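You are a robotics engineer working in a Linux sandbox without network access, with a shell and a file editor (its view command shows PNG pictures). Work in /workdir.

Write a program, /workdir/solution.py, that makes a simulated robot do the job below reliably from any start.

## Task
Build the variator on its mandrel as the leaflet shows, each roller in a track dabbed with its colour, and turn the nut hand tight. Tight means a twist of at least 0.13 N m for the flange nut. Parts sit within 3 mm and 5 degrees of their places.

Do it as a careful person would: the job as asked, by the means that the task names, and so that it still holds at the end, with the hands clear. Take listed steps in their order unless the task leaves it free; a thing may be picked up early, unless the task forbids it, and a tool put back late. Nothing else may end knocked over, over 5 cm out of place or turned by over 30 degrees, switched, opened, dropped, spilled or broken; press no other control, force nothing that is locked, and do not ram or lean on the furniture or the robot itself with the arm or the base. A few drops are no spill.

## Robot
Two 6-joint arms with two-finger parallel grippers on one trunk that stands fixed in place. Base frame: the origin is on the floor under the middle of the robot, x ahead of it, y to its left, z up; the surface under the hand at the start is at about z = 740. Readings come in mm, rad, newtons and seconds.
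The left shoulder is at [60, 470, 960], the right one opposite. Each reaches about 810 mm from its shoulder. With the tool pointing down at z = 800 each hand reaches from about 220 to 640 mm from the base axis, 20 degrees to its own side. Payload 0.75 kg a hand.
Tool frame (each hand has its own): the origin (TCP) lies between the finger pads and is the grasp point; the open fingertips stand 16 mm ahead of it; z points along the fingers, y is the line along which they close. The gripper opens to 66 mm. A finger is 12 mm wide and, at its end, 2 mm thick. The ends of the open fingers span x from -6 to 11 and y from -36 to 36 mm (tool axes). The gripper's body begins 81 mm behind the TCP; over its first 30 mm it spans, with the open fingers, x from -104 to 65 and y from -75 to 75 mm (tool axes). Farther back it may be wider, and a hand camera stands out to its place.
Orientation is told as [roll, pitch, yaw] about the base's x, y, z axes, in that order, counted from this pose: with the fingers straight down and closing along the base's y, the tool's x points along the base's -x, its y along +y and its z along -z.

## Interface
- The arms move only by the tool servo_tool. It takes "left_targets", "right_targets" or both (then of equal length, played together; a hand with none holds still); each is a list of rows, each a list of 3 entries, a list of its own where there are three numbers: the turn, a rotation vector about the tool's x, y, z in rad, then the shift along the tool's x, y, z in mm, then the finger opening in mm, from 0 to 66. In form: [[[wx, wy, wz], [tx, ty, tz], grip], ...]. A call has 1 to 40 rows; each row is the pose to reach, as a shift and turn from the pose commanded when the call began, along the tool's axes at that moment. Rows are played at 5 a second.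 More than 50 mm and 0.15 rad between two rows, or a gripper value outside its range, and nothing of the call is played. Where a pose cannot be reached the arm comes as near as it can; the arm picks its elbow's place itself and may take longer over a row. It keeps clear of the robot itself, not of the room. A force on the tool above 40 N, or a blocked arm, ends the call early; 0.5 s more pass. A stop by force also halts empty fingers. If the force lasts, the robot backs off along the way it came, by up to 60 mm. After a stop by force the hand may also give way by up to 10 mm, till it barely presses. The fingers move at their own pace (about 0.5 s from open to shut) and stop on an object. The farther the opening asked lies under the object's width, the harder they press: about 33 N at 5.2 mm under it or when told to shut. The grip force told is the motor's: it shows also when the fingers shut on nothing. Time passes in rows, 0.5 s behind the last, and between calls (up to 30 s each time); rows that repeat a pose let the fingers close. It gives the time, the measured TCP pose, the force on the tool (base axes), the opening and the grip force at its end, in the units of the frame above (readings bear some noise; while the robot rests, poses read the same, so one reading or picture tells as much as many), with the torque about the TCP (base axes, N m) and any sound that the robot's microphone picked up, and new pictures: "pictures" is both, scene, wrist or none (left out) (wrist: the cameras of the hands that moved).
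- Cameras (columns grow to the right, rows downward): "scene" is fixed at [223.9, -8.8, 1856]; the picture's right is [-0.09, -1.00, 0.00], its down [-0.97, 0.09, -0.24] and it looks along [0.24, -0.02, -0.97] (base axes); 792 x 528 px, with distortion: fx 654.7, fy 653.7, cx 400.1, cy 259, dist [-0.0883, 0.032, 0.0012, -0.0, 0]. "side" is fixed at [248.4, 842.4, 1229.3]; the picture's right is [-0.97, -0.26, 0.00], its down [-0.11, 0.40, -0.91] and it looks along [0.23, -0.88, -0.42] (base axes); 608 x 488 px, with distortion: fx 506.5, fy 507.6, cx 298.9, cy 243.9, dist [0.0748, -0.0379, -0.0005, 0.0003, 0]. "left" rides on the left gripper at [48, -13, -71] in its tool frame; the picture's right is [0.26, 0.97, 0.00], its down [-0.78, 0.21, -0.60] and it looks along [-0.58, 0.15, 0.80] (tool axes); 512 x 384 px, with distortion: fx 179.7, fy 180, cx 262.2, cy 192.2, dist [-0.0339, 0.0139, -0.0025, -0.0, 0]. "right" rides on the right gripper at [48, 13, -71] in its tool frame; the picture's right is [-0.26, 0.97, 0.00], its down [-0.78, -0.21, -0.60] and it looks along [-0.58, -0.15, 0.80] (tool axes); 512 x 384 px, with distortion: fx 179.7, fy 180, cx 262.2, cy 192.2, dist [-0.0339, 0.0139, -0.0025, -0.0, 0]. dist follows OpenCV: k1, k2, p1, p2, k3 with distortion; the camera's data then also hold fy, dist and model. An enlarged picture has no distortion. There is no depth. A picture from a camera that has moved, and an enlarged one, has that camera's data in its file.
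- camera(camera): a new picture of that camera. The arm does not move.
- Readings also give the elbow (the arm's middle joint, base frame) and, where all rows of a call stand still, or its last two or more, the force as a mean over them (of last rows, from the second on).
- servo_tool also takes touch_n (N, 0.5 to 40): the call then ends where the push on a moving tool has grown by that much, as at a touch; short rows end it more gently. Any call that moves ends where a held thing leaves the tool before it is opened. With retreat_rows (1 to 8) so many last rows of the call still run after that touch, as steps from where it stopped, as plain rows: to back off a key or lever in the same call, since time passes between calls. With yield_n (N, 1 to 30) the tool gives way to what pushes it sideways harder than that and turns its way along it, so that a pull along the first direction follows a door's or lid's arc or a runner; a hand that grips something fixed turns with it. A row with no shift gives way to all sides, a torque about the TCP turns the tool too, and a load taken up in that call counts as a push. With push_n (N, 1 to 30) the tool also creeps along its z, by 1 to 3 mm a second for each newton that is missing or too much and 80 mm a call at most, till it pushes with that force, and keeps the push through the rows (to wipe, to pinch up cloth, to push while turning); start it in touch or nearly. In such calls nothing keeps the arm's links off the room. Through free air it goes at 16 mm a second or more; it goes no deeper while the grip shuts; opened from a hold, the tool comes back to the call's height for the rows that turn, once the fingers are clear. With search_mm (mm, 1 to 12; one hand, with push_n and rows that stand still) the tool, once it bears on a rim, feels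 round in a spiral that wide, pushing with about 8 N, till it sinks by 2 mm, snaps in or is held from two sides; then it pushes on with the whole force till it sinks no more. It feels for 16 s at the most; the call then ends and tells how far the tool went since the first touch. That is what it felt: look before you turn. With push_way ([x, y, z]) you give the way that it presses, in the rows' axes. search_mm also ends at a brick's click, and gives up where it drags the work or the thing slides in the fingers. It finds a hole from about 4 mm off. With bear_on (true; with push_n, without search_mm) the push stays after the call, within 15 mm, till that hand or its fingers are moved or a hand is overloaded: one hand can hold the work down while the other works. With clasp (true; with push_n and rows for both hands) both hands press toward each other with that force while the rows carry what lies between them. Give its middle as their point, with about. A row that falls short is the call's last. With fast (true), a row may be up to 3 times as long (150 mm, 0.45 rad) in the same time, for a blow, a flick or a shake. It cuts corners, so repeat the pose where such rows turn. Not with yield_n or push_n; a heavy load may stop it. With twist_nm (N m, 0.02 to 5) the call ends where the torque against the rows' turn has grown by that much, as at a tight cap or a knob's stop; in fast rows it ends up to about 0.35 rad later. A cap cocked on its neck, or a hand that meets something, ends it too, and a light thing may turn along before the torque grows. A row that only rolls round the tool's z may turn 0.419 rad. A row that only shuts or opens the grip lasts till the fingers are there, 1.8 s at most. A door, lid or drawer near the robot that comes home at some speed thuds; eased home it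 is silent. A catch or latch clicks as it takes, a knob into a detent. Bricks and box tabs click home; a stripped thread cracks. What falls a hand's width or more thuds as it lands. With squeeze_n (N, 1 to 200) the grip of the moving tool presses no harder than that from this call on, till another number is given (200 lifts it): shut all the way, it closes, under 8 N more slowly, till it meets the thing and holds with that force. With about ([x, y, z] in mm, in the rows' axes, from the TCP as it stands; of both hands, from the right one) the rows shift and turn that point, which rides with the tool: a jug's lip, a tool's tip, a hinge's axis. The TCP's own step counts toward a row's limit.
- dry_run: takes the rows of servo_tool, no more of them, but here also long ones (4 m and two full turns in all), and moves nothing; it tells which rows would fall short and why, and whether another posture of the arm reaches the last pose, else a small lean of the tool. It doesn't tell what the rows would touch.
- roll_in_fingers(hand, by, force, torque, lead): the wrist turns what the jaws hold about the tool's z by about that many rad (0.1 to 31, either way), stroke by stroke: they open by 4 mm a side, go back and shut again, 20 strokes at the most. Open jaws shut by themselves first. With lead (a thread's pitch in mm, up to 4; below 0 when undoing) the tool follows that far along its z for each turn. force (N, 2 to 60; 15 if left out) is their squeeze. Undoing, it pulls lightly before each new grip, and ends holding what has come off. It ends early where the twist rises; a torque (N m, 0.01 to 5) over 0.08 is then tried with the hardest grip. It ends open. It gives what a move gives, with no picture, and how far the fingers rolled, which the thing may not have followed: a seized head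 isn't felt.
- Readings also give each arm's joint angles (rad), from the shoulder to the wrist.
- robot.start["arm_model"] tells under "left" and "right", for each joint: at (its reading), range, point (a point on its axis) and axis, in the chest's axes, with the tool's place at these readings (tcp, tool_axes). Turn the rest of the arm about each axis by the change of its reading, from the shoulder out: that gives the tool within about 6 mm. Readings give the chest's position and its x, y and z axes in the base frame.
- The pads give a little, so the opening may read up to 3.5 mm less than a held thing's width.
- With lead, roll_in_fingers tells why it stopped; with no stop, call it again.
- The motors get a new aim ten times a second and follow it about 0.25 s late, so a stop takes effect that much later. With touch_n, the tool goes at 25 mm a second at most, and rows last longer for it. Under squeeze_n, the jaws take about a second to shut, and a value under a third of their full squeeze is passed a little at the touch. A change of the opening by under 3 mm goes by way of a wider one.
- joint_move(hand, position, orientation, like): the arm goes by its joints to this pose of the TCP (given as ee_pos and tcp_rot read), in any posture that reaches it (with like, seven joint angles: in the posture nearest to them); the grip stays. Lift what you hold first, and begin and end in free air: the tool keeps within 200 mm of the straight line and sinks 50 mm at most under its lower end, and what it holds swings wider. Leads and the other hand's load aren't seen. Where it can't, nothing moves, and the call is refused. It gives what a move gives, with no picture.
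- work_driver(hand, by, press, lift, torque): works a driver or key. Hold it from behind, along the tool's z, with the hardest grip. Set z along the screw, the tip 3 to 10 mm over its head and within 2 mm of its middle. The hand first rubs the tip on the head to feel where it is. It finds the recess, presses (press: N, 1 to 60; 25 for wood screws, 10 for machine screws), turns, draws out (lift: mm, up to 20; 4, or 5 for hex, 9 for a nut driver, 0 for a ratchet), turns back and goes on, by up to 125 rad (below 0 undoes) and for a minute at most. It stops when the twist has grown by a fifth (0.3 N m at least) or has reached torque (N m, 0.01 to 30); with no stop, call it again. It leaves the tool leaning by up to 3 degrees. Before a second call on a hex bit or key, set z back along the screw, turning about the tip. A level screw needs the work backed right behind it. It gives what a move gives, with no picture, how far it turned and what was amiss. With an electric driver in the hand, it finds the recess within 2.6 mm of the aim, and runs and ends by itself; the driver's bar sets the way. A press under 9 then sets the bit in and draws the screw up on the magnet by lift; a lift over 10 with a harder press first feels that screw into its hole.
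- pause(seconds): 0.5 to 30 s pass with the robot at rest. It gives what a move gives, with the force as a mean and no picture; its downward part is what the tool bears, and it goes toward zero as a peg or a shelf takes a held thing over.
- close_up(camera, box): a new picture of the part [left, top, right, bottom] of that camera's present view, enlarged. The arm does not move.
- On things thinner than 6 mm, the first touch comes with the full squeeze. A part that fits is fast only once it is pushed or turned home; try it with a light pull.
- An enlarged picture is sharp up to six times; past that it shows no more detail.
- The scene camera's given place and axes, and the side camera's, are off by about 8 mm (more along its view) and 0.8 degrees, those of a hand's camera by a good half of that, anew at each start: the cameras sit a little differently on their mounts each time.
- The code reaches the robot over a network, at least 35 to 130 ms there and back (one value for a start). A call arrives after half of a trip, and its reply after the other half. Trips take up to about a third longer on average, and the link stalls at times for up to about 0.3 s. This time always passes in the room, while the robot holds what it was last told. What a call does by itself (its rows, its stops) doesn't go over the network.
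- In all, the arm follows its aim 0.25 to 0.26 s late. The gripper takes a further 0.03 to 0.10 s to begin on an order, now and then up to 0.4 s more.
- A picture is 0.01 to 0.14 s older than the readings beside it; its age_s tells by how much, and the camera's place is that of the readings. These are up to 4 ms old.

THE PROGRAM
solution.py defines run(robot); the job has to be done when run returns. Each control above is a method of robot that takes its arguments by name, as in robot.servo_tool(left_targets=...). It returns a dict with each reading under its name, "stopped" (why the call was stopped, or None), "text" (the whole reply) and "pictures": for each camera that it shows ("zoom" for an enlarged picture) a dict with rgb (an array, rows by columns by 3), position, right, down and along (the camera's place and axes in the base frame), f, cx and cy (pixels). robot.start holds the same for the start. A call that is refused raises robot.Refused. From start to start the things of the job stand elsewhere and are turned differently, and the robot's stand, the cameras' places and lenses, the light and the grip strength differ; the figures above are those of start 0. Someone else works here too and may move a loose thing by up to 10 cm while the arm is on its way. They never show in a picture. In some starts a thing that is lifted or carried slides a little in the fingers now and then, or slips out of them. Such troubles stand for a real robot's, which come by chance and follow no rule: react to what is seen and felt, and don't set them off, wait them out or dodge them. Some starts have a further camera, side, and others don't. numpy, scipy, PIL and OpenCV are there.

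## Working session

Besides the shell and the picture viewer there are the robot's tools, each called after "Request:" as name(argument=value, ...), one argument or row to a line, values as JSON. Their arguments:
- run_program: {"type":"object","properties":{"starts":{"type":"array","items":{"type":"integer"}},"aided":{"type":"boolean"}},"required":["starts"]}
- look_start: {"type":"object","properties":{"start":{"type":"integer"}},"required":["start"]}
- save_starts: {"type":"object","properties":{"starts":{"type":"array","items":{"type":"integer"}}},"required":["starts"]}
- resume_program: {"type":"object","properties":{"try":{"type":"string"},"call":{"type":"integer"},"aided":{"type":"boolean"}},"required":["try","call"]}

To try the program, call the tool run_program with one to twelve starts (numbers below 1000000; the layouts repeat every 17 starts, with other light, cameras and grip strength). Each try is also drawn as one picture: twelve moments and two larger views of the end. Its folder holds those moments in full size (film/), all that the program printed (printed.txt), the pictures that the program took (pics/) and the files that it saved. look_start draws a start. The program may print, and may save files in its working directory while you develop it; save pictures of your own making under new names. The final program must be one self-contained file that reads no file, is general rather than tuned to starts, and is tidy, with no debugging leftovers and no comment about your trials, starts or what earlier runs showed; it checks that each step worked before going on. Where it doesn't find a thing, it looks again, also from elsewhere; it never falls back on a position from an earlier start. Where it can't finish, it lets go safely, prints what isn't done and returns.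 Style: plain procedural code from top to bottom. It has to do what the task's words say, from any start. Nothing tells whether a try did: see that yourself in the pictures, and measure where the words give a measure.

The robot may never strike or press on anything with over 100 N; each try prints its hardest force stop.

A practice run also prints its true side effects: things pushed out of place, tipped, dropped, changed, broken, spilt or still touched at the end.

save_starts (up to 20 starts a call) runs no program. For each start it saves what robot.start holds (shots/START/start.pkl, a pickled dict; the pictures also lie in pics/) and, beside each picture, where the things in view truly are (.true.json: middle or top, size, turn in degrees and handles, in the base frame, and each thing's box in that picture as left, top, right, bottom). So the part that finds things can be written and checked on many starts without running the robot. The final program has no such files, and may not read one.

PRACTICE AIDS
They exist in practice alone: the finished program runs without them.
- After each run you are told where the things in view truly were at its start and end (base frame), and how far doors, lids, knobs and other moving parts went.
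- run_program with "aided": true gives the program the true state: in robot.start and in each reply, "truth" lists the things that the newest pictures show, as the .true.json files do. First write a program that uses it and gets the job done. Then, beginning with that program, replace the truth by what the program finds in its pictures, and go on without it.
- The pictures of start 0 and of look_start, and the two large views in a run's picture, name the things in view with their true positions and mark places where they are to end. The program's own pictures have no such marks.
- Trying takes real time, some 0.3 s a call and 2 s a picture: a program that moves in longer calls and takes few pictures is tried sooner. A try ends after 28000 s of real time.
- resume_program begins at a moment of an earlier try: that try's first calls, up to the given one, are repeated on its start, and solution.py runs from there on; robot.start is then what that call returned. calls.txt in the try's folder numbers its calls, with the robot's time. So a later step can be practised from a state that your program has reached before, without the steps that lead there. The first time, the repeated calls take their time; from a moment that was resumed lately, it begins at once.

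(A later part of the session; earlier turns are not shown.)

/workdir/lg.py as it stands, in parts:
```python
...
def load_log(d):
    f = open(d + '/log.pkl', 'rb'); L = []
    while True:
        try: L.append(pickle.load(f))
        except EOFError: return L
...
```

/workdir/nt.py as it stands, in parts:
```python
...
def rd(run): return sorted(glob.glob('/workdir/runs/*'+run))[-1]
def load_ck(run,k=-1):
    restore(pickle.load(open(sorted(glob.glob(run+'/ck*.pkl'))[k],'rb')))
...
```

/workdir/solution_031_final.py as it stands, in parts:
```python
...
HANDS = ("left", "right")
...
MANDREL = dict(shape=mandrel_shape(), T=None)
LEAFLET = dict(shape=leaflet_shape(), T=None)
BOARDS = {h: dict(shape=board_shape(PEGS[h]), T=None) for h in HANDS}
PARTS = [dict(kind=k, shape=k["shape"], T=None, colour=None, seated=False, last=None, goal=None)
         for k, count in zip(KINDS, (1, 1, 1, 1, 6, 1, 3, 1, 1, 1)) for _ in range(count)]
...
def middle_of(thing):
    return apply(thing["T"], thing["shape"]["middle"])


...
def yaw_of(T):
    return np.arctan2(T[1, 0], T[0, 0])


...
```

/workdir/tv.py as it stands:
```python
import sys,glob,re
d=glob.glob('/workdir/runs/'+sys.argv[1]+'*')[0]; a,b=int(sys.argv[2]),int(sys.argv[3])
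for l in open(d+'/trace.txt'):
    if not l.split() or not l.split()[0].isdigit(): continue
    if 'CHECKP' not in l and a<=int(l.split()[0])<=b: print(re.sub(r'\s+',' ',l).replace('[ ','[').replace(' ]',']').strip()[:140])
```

View /workdir/pics/m.png

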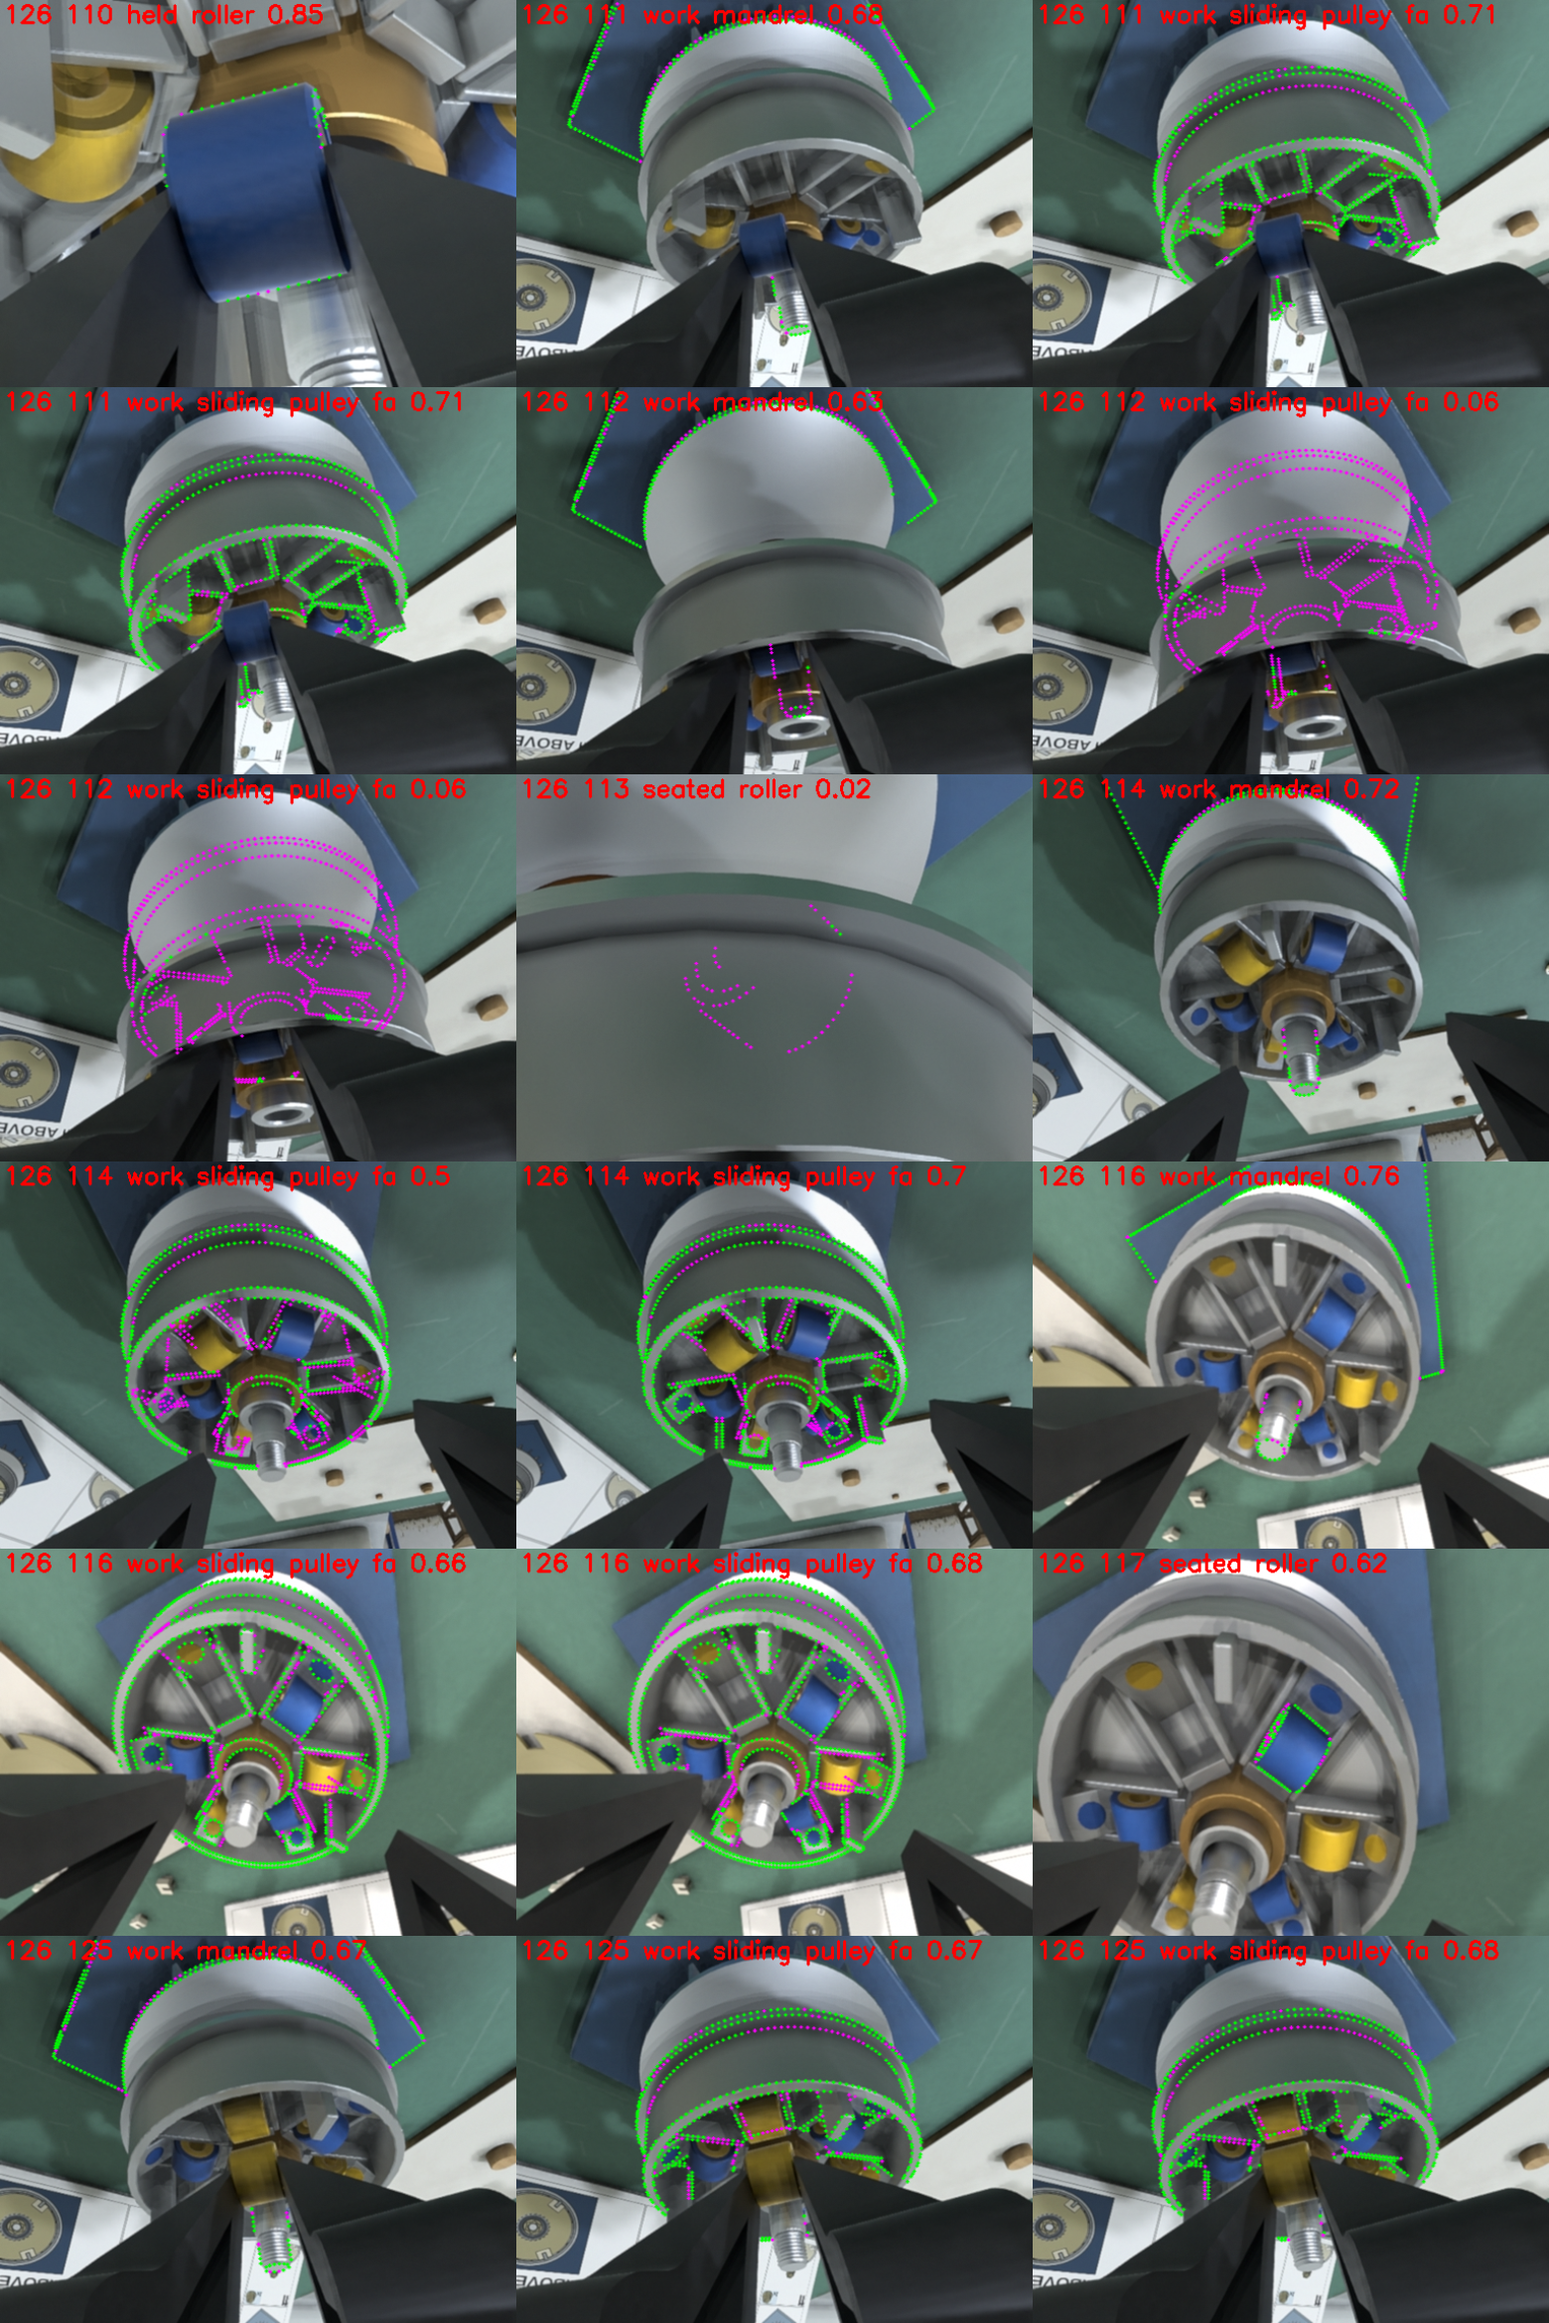

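```bash
cd /workdir
python3 tv.py 032_start120 0 400 | cut -c1-150 | head -150; cat dev/f_calib.py | sed -n 60,140p
```

```text
57 50 mandrel v39 0.77
59 54 mandrel v40 0.69
61 59 mandrel v41 0.8
63 61 mandrel v42 0.8
66 70 mandrel v43 0.21
68 73 mandrel v44 0.62
70 77 mandrel v45 0.69
72 79 mandrel v46 0.7
74 84 mandrel v47 0.72
74 84 stand copper shim v 0.85
74 84 stand red ring v 0.8
74 84 stand starter gear v 0.33
76 91 examine starter gear v48 [0.64]
78 94 examine2 starter gear v49 [0.63 0.66]
78 94 stand washer v 0.68
78 94 stand roller v 0.7
78 94 stand roller v 0.65
78 94 stand roller v 0.57
78 94 stand roller v 0.69
78 94 stand roller v 0.72
78 94 stand roller v 0.62
78 94 map sliding pulley face v 0.77
78 94 map ramp plate v 0.76
78 94 map v 0
80 110 examine nylon slider v50 [0.15 0.76 0.21]
82 114 examine nylon slider v51 [0.21 0.74 0.27]
84 117 examine nylon slider v52 [0.3 0.78 0.24]
87 130 examine boss v53 [0.76 0.28]
89 134 examine flange nut v54 [0.75]
89 134 MOVE copper shim left 13.95 1 45.
91 141 loose copper shim v55 0.94
91 141 moved [-1.25 1.37 -0.67 0.12 -0.04 -0.]
94 145 settled [-0.4 -0.24 0.3] [3. -0.7 3.3]
95 147 closed 31.8 for 33.
97 149 held copper shim v56 0.9
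97 149 slid [0.17 0.31 -1.02 0.74 0.19 -0.55] width 31.8
97 149 PUT copper shim left True 12.63 3 41.
98 155 SETBACK stopped in row 27 (left hand): the held thing left the tool; the commanded pose is now the measured one
106 169 firm 0.12 [0.17 -0.38 -1.14 -0.43 0.45 -0.02] [[0.74 0.31 -0.6]
106 169 seated copper shim v58 0.49
106 169 off [4.88 -17.93 63.92 -1.41 14.99 1.17]
109 179 firm 0.09 [-0.34 0.26 -0.76 0.39 0.54 -0.02] [[0.46 0.65 -0.61]
109 179 seated copper shim v59 0.24
109 179 off [1.94 -15.29 72.79 -17.33 -3.43 2.74]
112 189 examine copper shim v60 [0.]
153 219 map v 0
156 230 examine copper shim v93 [0.77]
156 230 MOVE copper shim left 17.64 1 45.
158 234 loose copper shim v94 0.21
158 234 SETBACK the copper shim is not where it was
163 243 examine copper shim v95 [0.77]
163 243 MOVE copper shim None inf 0 None
163 243 SETBACK no way to take the copper shim
165 248 MOVE copper shim None inf 0 None
165 248 SETBACK no way to take the copper shim
167 252 MOVE copper shim None inf 0 None
167 252 SETBACK no way to take the copper shim
169 256 MOVE copper shim None inf 0 None
169 256 SETBACK no way to take the copper shim
171 260 MOVE copper shim None inf 0 None
171 260 SETBACK no way to take the copper shim
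    prior, origin = np.diag(ERROR_SPREAD[12:] ** -2), cal["mount"][:3, 3]
    for v in views:
        v.update(T=cal["mount"], fingers=[], own=fingers_shape(v["width"]))
    tries = [[search(v, v["own"], [pose(depth * cal["mount"][:3, 2])], 12)[0] for v in views] for depth in range(-16, 17, 4)]
    T = pose(np.median([T[:3, 3] for _, T in max(tries, key=lambda found: sum(f[0] for f in found))], 0))
    for sigma in (9, 7, 5, 4, 3, 2, 2, 1.5, 1.2, 1, 1):
        H, b, score = np.zeros((6, 6)), np.zeros(6), 0.0
        for v in views:
            X, D = seen_edges(v, v["own"], T)
            X = apply(T, X)
            u, n, depth = edge_lines(v, X, D @ T[:3, :3].T)
            offset, weight = match_edges(v, u, n, sigma)
            J = edge_jacobian(v, X, u, n, depth, origin)
            H, b = H + J.T * weight @ J / (8 * sigma ** 2), b + J.T * weight @ offset / (8 * sigma ** 2)
            score += weight.mean() / len(views)
        T = nudge(T, np.linalg.solve(H + prior, b - prior @ np.r_[apply(T, origin) - origin, rotvec(T[:3, :3])]), origin)
    if score > 0.55:
        D = inv(cal["mount"]) @ inv(T) @ cal["mount"]
        axes = np.kron(np.eye(2), cal["mount"][:3, :3])
        cal["error"][12:] = cal["expected"][12:] = np.r_[D[:3, 3], rotvec(D[:3, :3])]
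        cal["belief"][12:, 12:] = prior + axes.T @ softened(H, 0.2, 0.002) @ axes
    return bool(score > 0.55)


def softened(H, mm, rad):
    """The weights of a measurement once a least error is allowed for."""
    return H @ np.linalg.inv(np.eye(6) + np.diag([mm ** 2] * 3 + [rad ** 2] * 3) @ H)


def note_sighting(thing, v, T, H):
    SIGHTINGS.append(dict(thing=thing, hand=v["hand"], told=v["told"], seen=inv(v["T"]) @ T, H=softened(H, 0.2, 0.002), rounds=0))


def mismatch(T, goal, point):
    """Shift of a point of a thing, and turn, from one pose to another."""
    return np.concatenate([(goal - T)[..., :3, :] @ np.append(point, 1), rotvec(goal[..., :3, :3] @ np.swapaxes(T[..., :3, :3], -1, -2))], -1)


def calibrate():
    """Finds the arms' errors and the poses of the things that stand level, so that all sightings of these agree."""
    marks = list({id(s["thing"]): s["thing"] for s in SIGHTINGS}.values())
    for _ in range(3):
        size = 36 + 6 * len(marks)
        H, b = np.zeros((size, size)), np.zeros(size)
        for i, h in enumerate(HANDS):
            cal, arm = CAL[h], np.arange(18) + 18 * i
            H[np.ix_(arm, arm)] += cal["belief"]
            b[arm] += cal["belief"] @ (cal["expected"] - cal["error"])
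            for j, thing in enumerate(marks):
                mine = [s for s in SIGHTINGS if s["hand"] == h and s["thing"] is thing]
                if not mine:
                    continue
                q, seen = inverse(h, np.array([s["told"] for s in mine]) @ inv(cal["mount"])), np.array([s["seen"] for s in mine])
                r = np.array([mismatch(thing["T"], tool_pose(h, q, e) @ mount(h, e) @ seen, thing["shape"]["middle"])
                              for e in cal["error"] + 1e-5 * np.eye(19, 18, -1)])
                k = np.ix_(*[np.r_[arm, np.arange(6) + 36 + 6 * j]] * 2)
                for n, s in enumerate(mine):
                    J = np.hstack([(r[1:, n] - r[0, n]).T / 1e-5, -np.eye(6)])
                    s["misfit"] = r[0, n] @ s["H"] @ r[0, n]
                    weighted = J.T @ s["H"] / (1 + s["misfit"] / 30 * (s["rounds"] > 0))
                    s["rounds"] += 1
                    H[k] += weighted @ J
                    b[k[1][0]] -= weighted @ r[0, n]
        for j, thing in enumerate(marks):
            k, T = np.arange(6) + 36 + 6 * j, thing["T"]
            belief = spread(100, 0.1, 0.02, 100)
            H[np.ix_(k, k)] += belief
            b[k] += belief @ np.r_[0, 0, TABLE - T[2, 3], np.cross(T[:3, 2], UP)]
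        step = np.linalg.solve(H, b)
        for i, h in enumerate(HANDS):
            CAL[h]["error"] += step[18 * i:18 * i + 18]
        for j, thing in enumerate(marks):
            thing["T"] = nudge(thing["T"], step[36 + 6 * j:42 + 6 * j], apply(thing["T"], thing["shape"]["middle"]))
```

```bash
cd /workdir; cat > /tmp/a.py <<'E'
import sys; sys.path.insert(0,'/workdir')
from nt import *
run=rd('032_start120'); 
print(sorted(os.listdir(run))[:30])
load_ck(run,-1)
np.set_printoptions(precision=1,suppress=True)
print('mandrel',MANDREL['T'][:3,3],np.degrees(yaw_of(MANDREL['T'])))
for p in PARTS:
    if p['T'] is not None: print(p['kind']['name'],middle_of(p),p['T'][:3,2])
print(MANDREL['shape']['half'])
print([ (b['T'][:3,3],np.degrees(yaw_of(b['T']))) for b in BOARDS.values()], LEAFLET['T'][:3,3])
E
python3 /tmp/a.py; python3 nt.py 032_start120 "" 3 520 93,94,95; cat dev/e_parts.py | sed -n 1,112p | grep -n "mandrel" -A14 | head -40
```

```text
['calls.txt', 'ck0089.pkl', 'ck0097.pkl', 'ck0101.pkl', 'ck0156.pkl', 'ck0160.pkl', 'ck0163.pkl', 'ck0165.pkl', 'ck0167.pkl', 'ck0169.pkl', 'ck0171.pkl', 'film', 'film.png', 'log.pkl', 'map078.png', 'map153.png', 'notes.pkl', 'pics', 'printed.txt', 'solution.py', 'trace.txt', 'v001.png', 'v002.png', 'v003.png', 'v004.png', 'v005.png', 'v006.png', 'v007.png', 'v008.png', 'v009.png']
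mandrel [655.2 147.  740. ] 91.37502644102828
copper shim [572.6 205.7 741. ] [ 0. -0.  1.]
boss [528.4 206.4 763. ] [0. 0. 1.]
red ring [434.6 335.  759. ] [-0. -0.  1.]
sliding pulley face [483.2  75.8 762.7] [ 0. -0.  1.]
roller [453.7 -75.4 758. ] [-0.  1.  0.]
roller [ 456.  -123.3  758.1] [-0.  1. -0.]
roller [ 459.1 -171.3  757.9] [-0.1  1.   0. ]
roller [498.2 -72.7 758. ] [-0.1  1.   0. ]
roller [ 500.9 -120.9  758. ] [-0.  1. -0.]
roller [ 503.7 -168.8  758. ] [-0.  1. -0.]
ramp plate [646.1 -23.1 758.3] [-0.   0.2  1. ]
nylon slider [ 733.5 -190.   747.5] [-0.  0.  1.]
nylon slider [ 402.2 -126.4  746.5] [-1.  -0.1 -0. ]
nylon slider [391.2 -86.1 747.1] [-1.   0.1 -0. ]
starter gear [ 610.7 -204.8  758.7] [0. 0. 1.]
washer [ 671.1 -201.6  757.9] [-0. -0.  1.]
flange nut [476.9 216.2 746.5] [-0. -0.  1.]
[75.  65.  66.8]
[(array([531.9, 409. , 740. ]), np.float64(2.3481919145040138)), (array([ 561.6, -139.8,  740. ]), np.float64(3.213916079657229))] [781.6 101.7 740. ]
3
10:def mandrel_shape():
11-    base = block(-75, 75, -65, 65, 2.9, 14.9)
12-    cone = [(0, r, 49, 62.9 - 0.214 * r) for r in (15, 22, 30, 40, 50)]
13-    return shape(tubes=[(0, 59.16, 47.86, 50.29), (0, 48, 26, 48), (0, 7, 52, 123.9), (0, 5.6, 122, 136.6)] + cone, blocks=[base],
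14-                 lines=base[BLOCK_EDGES], circles=[(59.16, 50.29), (59.16, 47.86), (7, 60.7), (4.8, 137.5)],
15-                 sides=[(7, 62, 122), (5.87, 126, 136)], step=2)
16-
17-
18-def pulley_shape():
19-    blocks = [block(42.6, 52.9, -1.9, 1.9, 15, 45.3, k * THIRD) for k in range(3)]
20-    lines = [e for b in blocks for e in b[BLOCK_EDGES[[4, 5, 6, 7, 8, 11]]]]
21-    a = np.arange(12) * np.pi / 6
22-    dab = DAB + 4.68 * np.stack([0.736 * np.cos(a), np.sin(a), 0.677 * np.cos(a)], 1)
23-    for yaw in TRACKS:
24-        walls = [block(18.2, 49, 7.7 * s, 9.9 * s, 8, 22.2, yaw) for s in (-1, 1)]
```

View /workdir/pics/m.png

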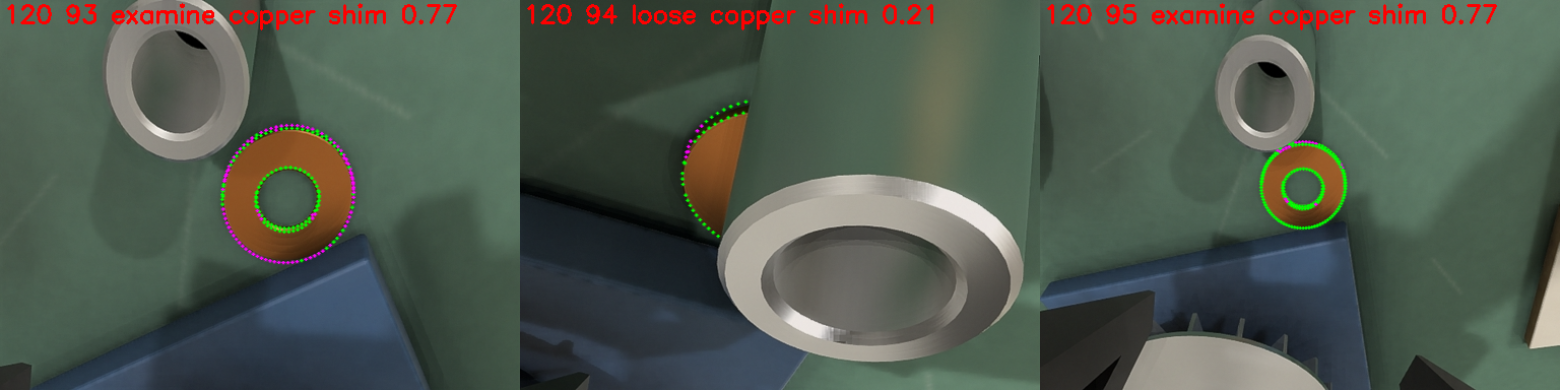

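```bash
cd /workdir; for d in runs/03[012]_* runs/029_* runs/027_*; do [ -f $d/trace.txt ] && grep -H "SETBACK" $d/trace.txt | sed -e 's#runs/##; s#/trace.txt##' | cut -c1-120; done | grep -v "no way to take the copper" | awk '{ $3=""; print }' | cut -c1-130 | grep -v "^029\|^027" 
```

```text
030_start101: 715  SETBACK the fingers did not close on the part
030_start101: 795  SETBACK the fingers did not close on the part
030_start101: 903  SETBACK stopped in row 4 (right hand): the held thing left the tool; the commanded pose is now t
030_start101: 954  SETBACK the nut is not to be seen on the thread
030_start101:1106 2150  the nut is not to be seen on the thread
030_start101:1158 2304  stopped in row 25 (right hand): the held thing left the tool; the commanded pose is now
030_start101:1515 3375  the nut does not come tight
030_start85: 802  SETBACK the fingers did not close on the part
030_start85: 825  SETBACK the fingers did not close on the part
030_start85: 935  SETBACK the fingers did not close on the part
030_start85: 975  SETBACK the fingers did not close on the part
030_start85: 990  SETBACK the fingers did not close on the part
030_start85:1008 1539  the fingers did not close on the part
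030_start85:1039 1585  stopped in row 5 (left hand): the held thing left the tool; the commanded pose is now the
030_start87: 528  SETBACK a part slipped in the fingers
030_start87: 615  SETBACK the flange nut is not where it was
030_start87: 756  SETBACK stopped in row 5 (left hand): the held thing left the tool; the commanded pose is now the
030_start87: 778  SETBACK stopped in row 5 (left hand): the held thing left the tool; the commanded pose is now the
030_start87: 795  SETBACK stopped in row 3 (left hand): the held thing left the tool; the commanded pose is now the
030_start87: 817  SETBACK stopped in row 5 (left hand): the held thing left the tool; the commanded pose is now the
030_start87: 839  SETBACK stopped in row 4 (left hand): the held thing left the tool; the commanded pose is now the
030_start88: 126  SETBACK stopped in row 2 (left hand): the held thing left the tool; the commanded pose is now the
030_start88: 141  SETBACK a part slipped in the fingers
030_start88: 669  SETBACK the nylon slider is not in its seat
030_start88: 726  SETBACK no place to put the starter gear down
030_start88: 728  SETBACK no place to put the starter gear down
030_start88: 730  SETBACK no place to put the starter gear down
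030_start88: 732  SETBACK no place to put the starter gear down
030_start89: 409  SETBACK stopped in row 4 (right hand): the held thing left the tool; the commanded pose is now th
030_start89: 413  SETBACK the roller is not where it was
030_start90: 631  SETBACK stopped in row 8 (right hand): the held thing left the tool; the commanded pose is now th
030_start90: 824  SETBACK stopped in row 7 (left hand): the held thing left the tool; the commanded pose is now the
030_start90: 841  SETBACK stopped in row 4 (left hand): the held thing left the tool; the commanded pose is now the
030_start91: 551  SETBACK the nylon slider is not where it was
030_start91: 619  SETBACK a part slipped in the fingers
030_start91: 789  SETBACK stopped in row 17 (left hand): the held thing left the tool; the commanded pose is now th
030_start91: 804  SETBACK stopped in row 16 (left hand): the held thing left the tool; the commanded pose is now th
030_start91: 826  SETBACK stopped in row 19 (left hand): the held thing left the tool; the commanded pose is now th
030_start91: 838  SETBACK stopped in row 26 (left hand): the held thing left the tool; the commanded pose is now th
030_start91: 850  SETBACK stopped in row 22 (left hand): the held thing left the tool; the commanded pose is now th
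030_start93: 783  SETBACK stopped in row 18 (left hand): the held thing left the tool; the commanded pose is now th
030_start93: 797  SETBACK the fingers did not close on the part
030_start93: 815  SETBACK stopped in row 7 (left hand): the held thing left the tool; the commanded pose is now the
030_start93: 837  SETBACK stopped in row 7 (left hand): the held thing left the tool; the commanded pose is now the
030_start97: 583  SETBACK no way to take the flange nut
030_start97: 585  SETBACK no way to take the flange nut
030_start97: 587  SETBACK no way to take the flange nut
030_start97: 589  SETBACK no way to take the flange nut
030_start97: 591  SETBACK no way to take the flange nut
030_start97: 593  SETBACK no way to take the flange nut
030_start97: 595  SETBACK no way to take the flange nut
030_start98: 581  SETBACK the fingers did not close on the part
030_start98: 644  SETBACK stopped in row 7 (left hand): the held thing left the tool; the commanded pose is now the
030_start98: 664  SETBACK stopped in row 5 (left hand): the held thing left the tool; the commanded pose is now the
030_start98: 681  SETBACK stopped in row 3 (left hand): the held thing left the tool; the commanded pose is now the
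030_start98: 699  SETBACK stopped in row 5 (left hand): the held thing left the tool; the commanded pose is now the
030_start98: 725  SETBACK stopped in row 3 (left hand): the held thing left the tool; the commanded pose is now the
030_start98: 740  SETBACK stopped in row 17 (left hand): the held thing left the tool; the commanded pose is now th
031_start102: 571  SETBACK the nylon slider is not where it was
031_start103: 424  SETBACK the hand met something on its way down
031_start103: 794  SETBACK the hand met something on its way down
031_start103: 976  SETBACK the hand met something on its way down
031_start103:1320 1824  the roller does not go down
031_start103:1514 2055  the roller does not go down
031_start105: 795  SETBACK the nylon slider is not in its seat
031_start105: 799  SETBACK the nylon slider is not where it was
031_start109: 607  SETBACK the nylon slider does not go down
031_start109: 704  SETBACK the hand met something on its way down
031_start111: 112  SETBACK the boss is not where it was
031_start111: 236  SETBACK the fingers did not close on the part
031_start111: 696  SETBACK the ramp plate is not in its seat
031_start111:1163 1593  a part slipped in the fingers
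031_start112: 825  SETBACK the flange nut was not found
031_start112: 923  SETBACK the flange nut was not found
031_start117: 115  SETBACK the boss is not where it was
032_start120: 98  SETBACK stopped in row 27 (left hand): the held thing left the tool; the commanded pose is now t
032_start120: 158  SETBACK the copper shim is not where it was
032_start122: 459  SETBACK stopped in row 13 (right hand): the held thing left the tool; the commanded pose is now
032_start126: 397  SETBACK stopped in row 4 (right hand): the force on the tool passed its limit at 40 N (the readi
032_start126: 400  SETBACK stopped in row 1 (right hand): the held thing left the tool; the commanded pose is now t
032_start126: 624  SETBACK the roller does not go down
032_start126: 823  SETBACK the roller does not go down
032_start126:1369 1685  the roller does not go down
032_start126:1534 1862  the hand met something on its way down
032_start126:1557 1892  the hand met something on its way down
032_start128: 634  SETBACK the ramp plate is not in its seat
032_start129: 114  SETBACK the boss is not where it was
032_start130: 400  SETBACK a part slipped in the fingers
032_start130: 584  SETBACK the fingers did not close on the part
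```

```bash
cd /workdir; cat dev/c_fit.py | sed -n 1,193p; cat dev/z_log.py | sed -n 1,76p
```

```text
# ---------------------------------------------------------------- fitting shapes to pictures

WAYS = rz(np.arange(8) * np.pi / 8)[:, :2, 0].T


def make_view(picture, T):
    soft = cv2.GaussianBlur(picture["rgb"].astype(np.float32), (0, 0), 0.9)
    grain = np.median(np.linalg.norm(soft[::4, 2::4] - soft[::4, :-2:4], axis=2)) * 0.45 + 0.15
    return dict(rgb=(soft * 64).astype(np.uint16), grain=grain, T=T, f=picture["f"], fingers=[],
                c=np.array([picture["cx"], picture["cy"]]), size=np.array(soft.shape[1::-1]))


def project(v, X):
    Y = apply(inv(v["T"]), X)
    return v["c"] + v["f"] * Y[..., :2] / np.maximum(Y[..., 2:], 1.0), Y[..., 2]


def ray(v, u):
    u = np.asarray(u, float)
    return unit(np.concatenate([(u - v["c"]) / v["f"], np.ones(u.shape[:-1] + (1,))], -1)) @ v["T"][:3, :3].T


def on_level(v, u, z):
    d = ray(v, u)
    return v["T"][:3, 3] + d * (z - v["T"][2, 3]) / np.minimum(d[..., 2:], -1e-3)


def in_sight(v, X, others):
    """Which points lie in the picture and are hidden neither by the fingers nor by the other shapes."""
    u, depth = project(v, X)
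    ok = (depth > 10) & (u > 3).all(1) & (u < v["size"] - 4).all(1)
    eye = v["T"][:3, 3]
    for m, T, shrink in v["fingers"] + [(m, T, 0.15) for m, T in others]:
        to_shape = inv(T)
        d, e = X[ok] - eye, apply(T, m["middle"]) - eye
        along = np.clip(d @ e / (d * d).sum(1), 0, 1)
        k = np.flatnonzero(ok)[np.linalg.norm(d * along[:, None] - e, axis=1) < m["radius"] - shrink]
        if len(k):
            ok[k] = ~hidden(m, apply(to_shape, X[k]), apply(to_shape, eye), shrink)
    return ok


def seen_edges(v, m, T, others=()):
    """The edge points of a shape that a view shows, fewer of them where an edge is foreshortened."""
    eye = apply(inv(T), v["T"][:3, 3])
    X, D = edge_points(m, eye)
    length = np.sqrt(np.maximum(1 - (unit(X - eye) * D).sum(1) ** 2, 0))
    ok = np.diff(np.floor(np.cumsum(np.minimum(1.15 * length, 1))), prepend=0) > 0
    ok[ok] = in_sight(v, apply(T, X[ok]), [(m, T)] + list(others))
    if "explained" in v:
        ok[ok] = v["explained"][tuple(project(v, apply(T, X[ok]))[0].round().astype(int).T[::-1])] == 0
    return X[ok], D[ok]


def without_edges_of(v, solids):
    """The view, with the edges of known things ruled out as evidence for another."""
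    explained = np.zeros(v["size"][::-1], np.uint8)
    for n, (m, T) in enumerate(solids):
        X, D = seen_edges(v, m, T, solids[:n] + solids[n + 1:])
        ends = project(v, apply(T, np.stack([X - 0.6 * m["step"] * D, X + 0.6 * m["step"] * D], 1)))[0]
        if len(X):
            cv2.polylines(explained, list(ends.round().astype(np.int32)), False, 1, int(1 + v["f"] / np.linalg.norm(apply(T, X[0]) - v["T"][:3, 3])))
    return dict(v, explained=explained)


def edge_lines(v, X, D):
    """Where edge points fall in the picture, and the normals of their edges there."""
    u, depth = project(v, X)
    t = unit(project(v, X + 0.1 * D)[0] - u)
    return u, np.stack([-t[:, 1], t[:, 0]], 1), depth


def sample(v, u):
    u = u.astype(np.float32)
    return cv2.remap(v["rgb"], u[..., 0], u[..., 1], cv2.INTER_LINEAR, borderMode=cv2.BORDER_REPLICATE) / np.float32(64)


def match_edges(v, u, n, sigma):
    """For each edge point, the likeliest edge of the picture along its normal: its offset and its weight."""
    reach = int(2.5 * sigma + 3)
    s = np.arange(-reach, reach + 1.0)
    at, side = u[:, None] + s[:, None] * n[:, None], n[:, None, ::-1] * [1, -1]
    left, right = sample(v, at + side), sample(v, at - side)
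    across = left + right + sample(v, at)
    g = np.sqrt(((across[:, 2:] - across[:, :-2]) ** 2).sum(2)) / 6
    astray = np.sqrt(((left - right)[:, 1:-1] ** 2).sum(2)) / 2
    s = s[1:-1]
    a, b, c = g[:, :-2], g[:, 1:-1], g[:, 2:]
    peak = (b >= a) & (b > c) & (astray[:, 1:-1] < 0.6 * b)
    offset = s[1:-1] + np.clip(0.5 * (a - c) / np.minimum(a - 2 * b + c, -1e-6), -0.5, 0.5)
    weight = peak * b * b / (b * b + (5 * v["grain"]) ** 2) * np.exp(-0.5 * (offset / sigma) ** 2)
    k = np.arange(len(u)), weight.argmax(1)
    return offset[k], weight[k]


def edge_jacobian(v, X, u, n, depth, pivot):
    """How the edges move along their normals when the shape shifts or turns about the pivot."""
    w = (u - v["c"]) / v["f"]
    g = np.column_stack([n, -(n * w).sum(1)]) * (v["f"] / depth)[:, None] @ v["T"][:3, :3].T
    return np.hstack([g, np.cross(X - pivot, g)])


def nudge(T, d, pivot):
    R = turn(d[3:])
    return pose(pivot + d[:3] + R @ (T[:3, 3] - pivot), R @ T[:3, :3])


def spread(xy, z, tilt, yaw):
    """The weights of a belief about a pose, from its spreads in mm and degrees."""
    return np.diag(1 / np.r_[xy, xy, z, np.radians([tilt, tilt, yaw])] ** 2)


def fit(views, m, T, belief, others=(), sigmas=(4, 2.5, 1.6, 1.1, 1.0), expected=None):
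    """Moves a shape till its edges lie on those of the pictures.

    Gives the pose, the share of its edges that were found (less if these all run one way), how many were in sight,
    and the weights of the result."""
    expected = T if expected is None else expected
    score, count, H = 0.0, 0, np.zeros((6, 6))
    for k, sigma in enumerate(sigmas):
        if k % 2 == 0:
            seen = [seen_edges(v, m, T, others) for v in views]
        count = sum(len(X) for X, _ in seen)
        if count < 8:
            return T, 0.0, count, H
        for _ in range(2):
            pivot = apply(T, m["middle"])
            H, b, score = np.zeros((6, 6)), np.zeros(6), 0.0
            for v, (X, D) in zip(views, seen):
                if len(X):
                    X = apply(T, X)
                    u, n, depth = edge_lines(v, X, D @ T[:3, :3].T)
                    offset, weight = match_edges(v, u, n, sigma)
                    J = edge_jacobian(v, X, u, n, depth, pivot)
                    ways = (n @ WAYS) ** 2
                    score += (weight.sum() + len(X) * ((weight @ ways + 2 * weight.mean()) / (ways.sum(0) + 2)).min()) / count / 2
                    weight = weight * min(1, 60 / len(X)) / (0.25 * sigma ** 2 + (0.06 * v["f"] / depth) ** 2)
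                    H += J.T * weight @ J
                    b += J.T * weight @ offset
            back = np.r_[apply(expected, m["middle"]) - pivot, cv2.Rodrigues(expected[:3, :3] @ T[:3, :3].T)[0][:, 0]]
            T = nudge(T, np.linalg.solve(H + belief, b + belief @ back), pivot)
    return T, score, count, H


def edge_maps(v, shrink):
    """How strongly the picture, made smaller, shows an edge near each pixel, for each of eight directions."""
    if ("maps", shrink) not in v:
        small = cv2.resize(v["rgb"], None, fx=1 / shrink, fy=1 / shrink, interpolation=cv2.INTER_AREA) / np.float32(64)
        gx, gy = cv2.Sobel(small, -1, 1, 0, scale=0.125), cv2.Sobel(small, -1, 0, 1, scale=0.125)
        xx, yy, xy = (gx * gx).sum(2), (gy * gy).sum(2), (gx * gy).sum(2)
        power = xx + yy + 1e-6
        floor = (5 * v["grain"] * np.sqrt(shrink)) ** 2
        strength = power / (power + floor + 0.35 * cv2.dilate(power, np.ones((5, 5))))
        maps = []
        for a in np.arange(8) * np.pi / 4:
            agree = np.maximum(((xx - yy) * np.float32(np.cos(a)) + 2 * xy * np.float32(np.sin(a))) / power, 0)
            near = cv2.GaussianBlur(strength * agree ** 2, (0, 0), 0.7)
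            maps.append(near - 0.6 * cv2.blur(near, (9, 9)))
        v["maps", shrink] = np.array(maps)
    return v["maps", shrink]


def search(v, m, guesses, reach, others=(), shrink=2, most=120):
    """Slides each guessed pose up to reach mm across the picture; gives (score, pose), best first."""
    found = []
    maps = edge_maps(v, shrink)
    for T in guesses:
        X, D = seen_edges(v, m, T, others)
        if len(X) < 8:
            continue
        k = np.linspace(0, len(X) - 1, min(most, len(X))).astype(int)
        u, n, depth = edge_lines(v, apply(T, X[k]), D[k] @ T[:3, :3].T)
        r = int(min(reach * v["f"] / np.median(depth) / shrink, 90)) + 1
        if ("padded", shrink, r) not in v:
            v["padded", shrink, r] = np.pad(maps, ((0, 0), (r + 1, r + 1), (r + 1, r + 1)))
        padded = v["padded", shrink, r]
        total = np.zeros((2 * r + 1, 2 * r + 1), np.float32)
        way = np.round(np.arctan2(n[:, 1], n[:, 0]) * 8 / np.pi).astype(int) % 8
        for w, (x, y) in zip(way, np.round((u + 0.5) / shrink - 0.5).astype(int) + 1):
            total += padded[w, y:y + 2 * r + 1, x:x + 2 * r + 1]
        y, x = np.unravel_index(total.argmax(), total.shape)
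        middle = apply(T, m["middle"])
        to = project(v, middle)[0] + np.array([x - r, y - r]) * shrink
        found.append((total[y, x] / len(k), shifted(T, slide(v, middle, to))))
    return sorted(found, key=lambda f: -f[0])


def slide(v, X, u):
    """The shift that brings a point to a pixel: level where the view is steep enough, else across the view."""
    d, eye = ray(v, u), v["T"][:3, 3]
    return (on_level(v, u, X[2]) if d[2] < -0.35 else eye + d * np.linalg.norm(X - eye)) - X


import pickle, time, os


class Logged:
    def __init__(self, robot):
        self.robot, self.start, self.Refused, self.n, self.calls, self.t = robot, robot.start, robot.Refused, 0, 0, 0
        self.keep('start', {}, robot.start)

    def keep(self, tag, kw, r):
        d = {k: v for k, v in r.items() if k not in ('pictures',)}
        self.t = r.get('time_s', self.t)
        d['pictures'] = {c: {k: v for k, v in p.items() if k != 'rgb'} for c, p in r.get('pictures', {}).items()}
        d.update(tag=tag, args=kw, files={}, call=self.calls, cpu=time.process_time(), wall=time.time())
        for c, p in r.get('pictures', {}).items():
            if c == 'zoom':
                self.n += 1
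                d['files'][c] = f = 'v%03d.png' % self.n
                cv2.imwrite(f, p['rgb'][..., ::-1], [cv2.IMWRITE_PNG_COMPRESSION, 1])
                p['n'] = self.n
        pickle.dump(d, open('log.pkl', 'ab'))

    def __getattr__(self, name):
        def call(**kw):
            r = getattr(self.robot, name)(**kw)
            self.calls += 1
            self.keep(name, kw, r)
            return r
        return call


def state():
    return dict(CAL=CAL, ARM={h: dict(a, held=None if a['held'] is None else [p is a['held'] for p in PARTS].index(True)) for h, a in ARM.items()},
                W={k: v for k, v in W.items() if k != 'robot' and k != 'table'},
                sightings=[dict(s, thing=[t is s['thing'] for t in THINGS].index(True)) for s in SIGHTINGS],
                things=[{k: v for k, v in t.items() if k not in ('shape', 'kind', 'views')} for t in THINGS])


def restore(s):
    for h in HANDS:
        CAL[h].update(s['CAL'][h]); ARM[h].update(s['ARM'][h])
        if ARM[h]['held'] is not None: ARM[h]['held'] = PARTS[ARM[h]['held']]
    W.update(s['W'])
    for t, u in zip(THINGS, s['things']): t.update(u)
    SIGHTINGS[:] = [dict(u, thing=THINGS[u['thing']]) for u in s.get('sightings', [])]
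    W['table'] = s.get('table')


def resume(robot, path):
    robot = Logged(robot)
    restore(pickle.load(open(path, 'rb')))
    W['robot'] = robot
    robot.calls = int(path[-8:-4])
    return robot


def say(*a):
    r = W['robot']
    line = ' '.join(np.array2string(np.asarray(x, float), precision=2, suppress_small=True, max_line_width=200) if isinstance(x, (np.ndarray, list, tuple, float, np.floating)) else str(x) for x in a)
    open('trace.txt', 'a').write('%4d %5.0f %s\n' % (r.calls, r.t, line))


def note(tag, v, items, score, **kw):
    r = W['robot']
    say(tag, 'v%s' % (v or {}).get('n', ''), score)
    if v is not None and 'n' in v:
        pickle.dump(dict(tag=tag, n=v['n'], call=r.calls, score=score, view={k: x for k, x in v.items() if isinstance(k, str) and k not in ('rgb', 'fingers')},
                         items=[([i for i, t in enumerate(THINGS) if t['shape'] is m][0], T) for m, T in items], things=[t['T'] for t in THINGS], **kw), open('notes.pkl', 'ab'))
    elif v is not None:
        cv2.imwrite('map%03d.png' % r.calls, (v['rgb'] // 64).astype(np.uint8)[..., ::-1])


def checkpoint(tag):
    say('CHECKPOINT', tag, 'cpu', time.process_time())
    pickle.dump(dict(state(), table=W.get('table')), open('ck%04d.pkl' % W['robot'].calls, 'wb'))
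```

```bash
cd /workdir; cat > /tmp/a.py <<'E'
import sys; sys.path.insert(0,'/workdir')
from nt import *
import collections
for run in sorted(glob.glob('/workdir/runs/03[12]_*')):
    if not os.path.exists(run+'/log.pkl'): continue
    L=load_log(run); last={h:66 for h in HANDS}; out=[]
    for n,d in enumerate(L):
        for h in HANDS:
            r=d.get('args',{}).get(h+'_targets')
            if r is None: continue
            g=r[-1][2]
            if g>0 and (abs(d[h+'_width']-g)>0.9 or d[h+'_grasp_force']>3): out.append((n,round(g,1),d[h+'_width'],d[h+'_grasp_force'],last[h]==0))
            last[h]=g
    print(run[-12:],len(out),out[:6])
E
python3 /tmp/a.py | cut -c1-250
```

```text
031_start102 0 []
031_start103 2 [(423, 15.3, 14.4, 0.0, False), (424, 15.3, 14.4, 0.0, False)]
031_start104 0 []
031_start105 3 [(328, 17.4, 19.5, 11.4, True), (329, 17.4, 16.1, 0.1, False), (401, 17.4, 16.1, 0.1, True)]
031_start106 1 [(424, 17.4, 19.7, 12.6, True)]
031_start109 1 [(439, 17.4, 18.5, 1.1, True)]
031_start111 0 []
031_start112 0 []
031_start113 2 [(119, 41.0, 41.8, 3.2, True), (382, 17.4, 19.8, 16.8, True)]
031_start114 0 []
031_start116 0 []
031_start117 4 [(340, 17.4, 16.4, 0.1, True), (434, 17.4, 19.9, 9.4, True), (435, 17.4, 19.8, 2.4, False), (515, 17.4, 15.7, 0.1, True)]
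032_start119 0 []
032_start120 0 []
032_start121 0 []
032_start122 3 [(312, 17.4, 19.4, 12.9, True), (313, 17.4, 15.6, 0.1, False), (446, 17.4, 18.3, 0.4, True)]
032_start123 1 [(692, 32.8, 33.8, 2.0, True)]
032_start124 0 []
032_start126 7 [(306, 17.4, 19.5, 17.9, True), (349, 17.4, 19.9, 16.5, True), (393, 17.4, 20.1, 17.8, True), (394, 17.4, 19.8, 17.9, False), (397, 17.4, 19.8, 18.0, False), (398, 17.4, 19.8, 17.7, False)]
032_start128 4 [(286, 17.4, 19.7, 12.7, True), (287, 17.4, 21.0, 0.1, False), (331, 17.4, 19.8, 10.3, True), (389, 17.4, 18.3, 0.8, True)]
032_start129 2 [(110, 41.0, 42.1, 4.7, True), (520, 17.4, 19.6, 9.7, True)]
032_start130 0 []
032_start131 2 [(236, 17.4, 19.9, 16.3, True), (237, 17.4, 20.5, 1.0, False)]
032_start133 0 []
```

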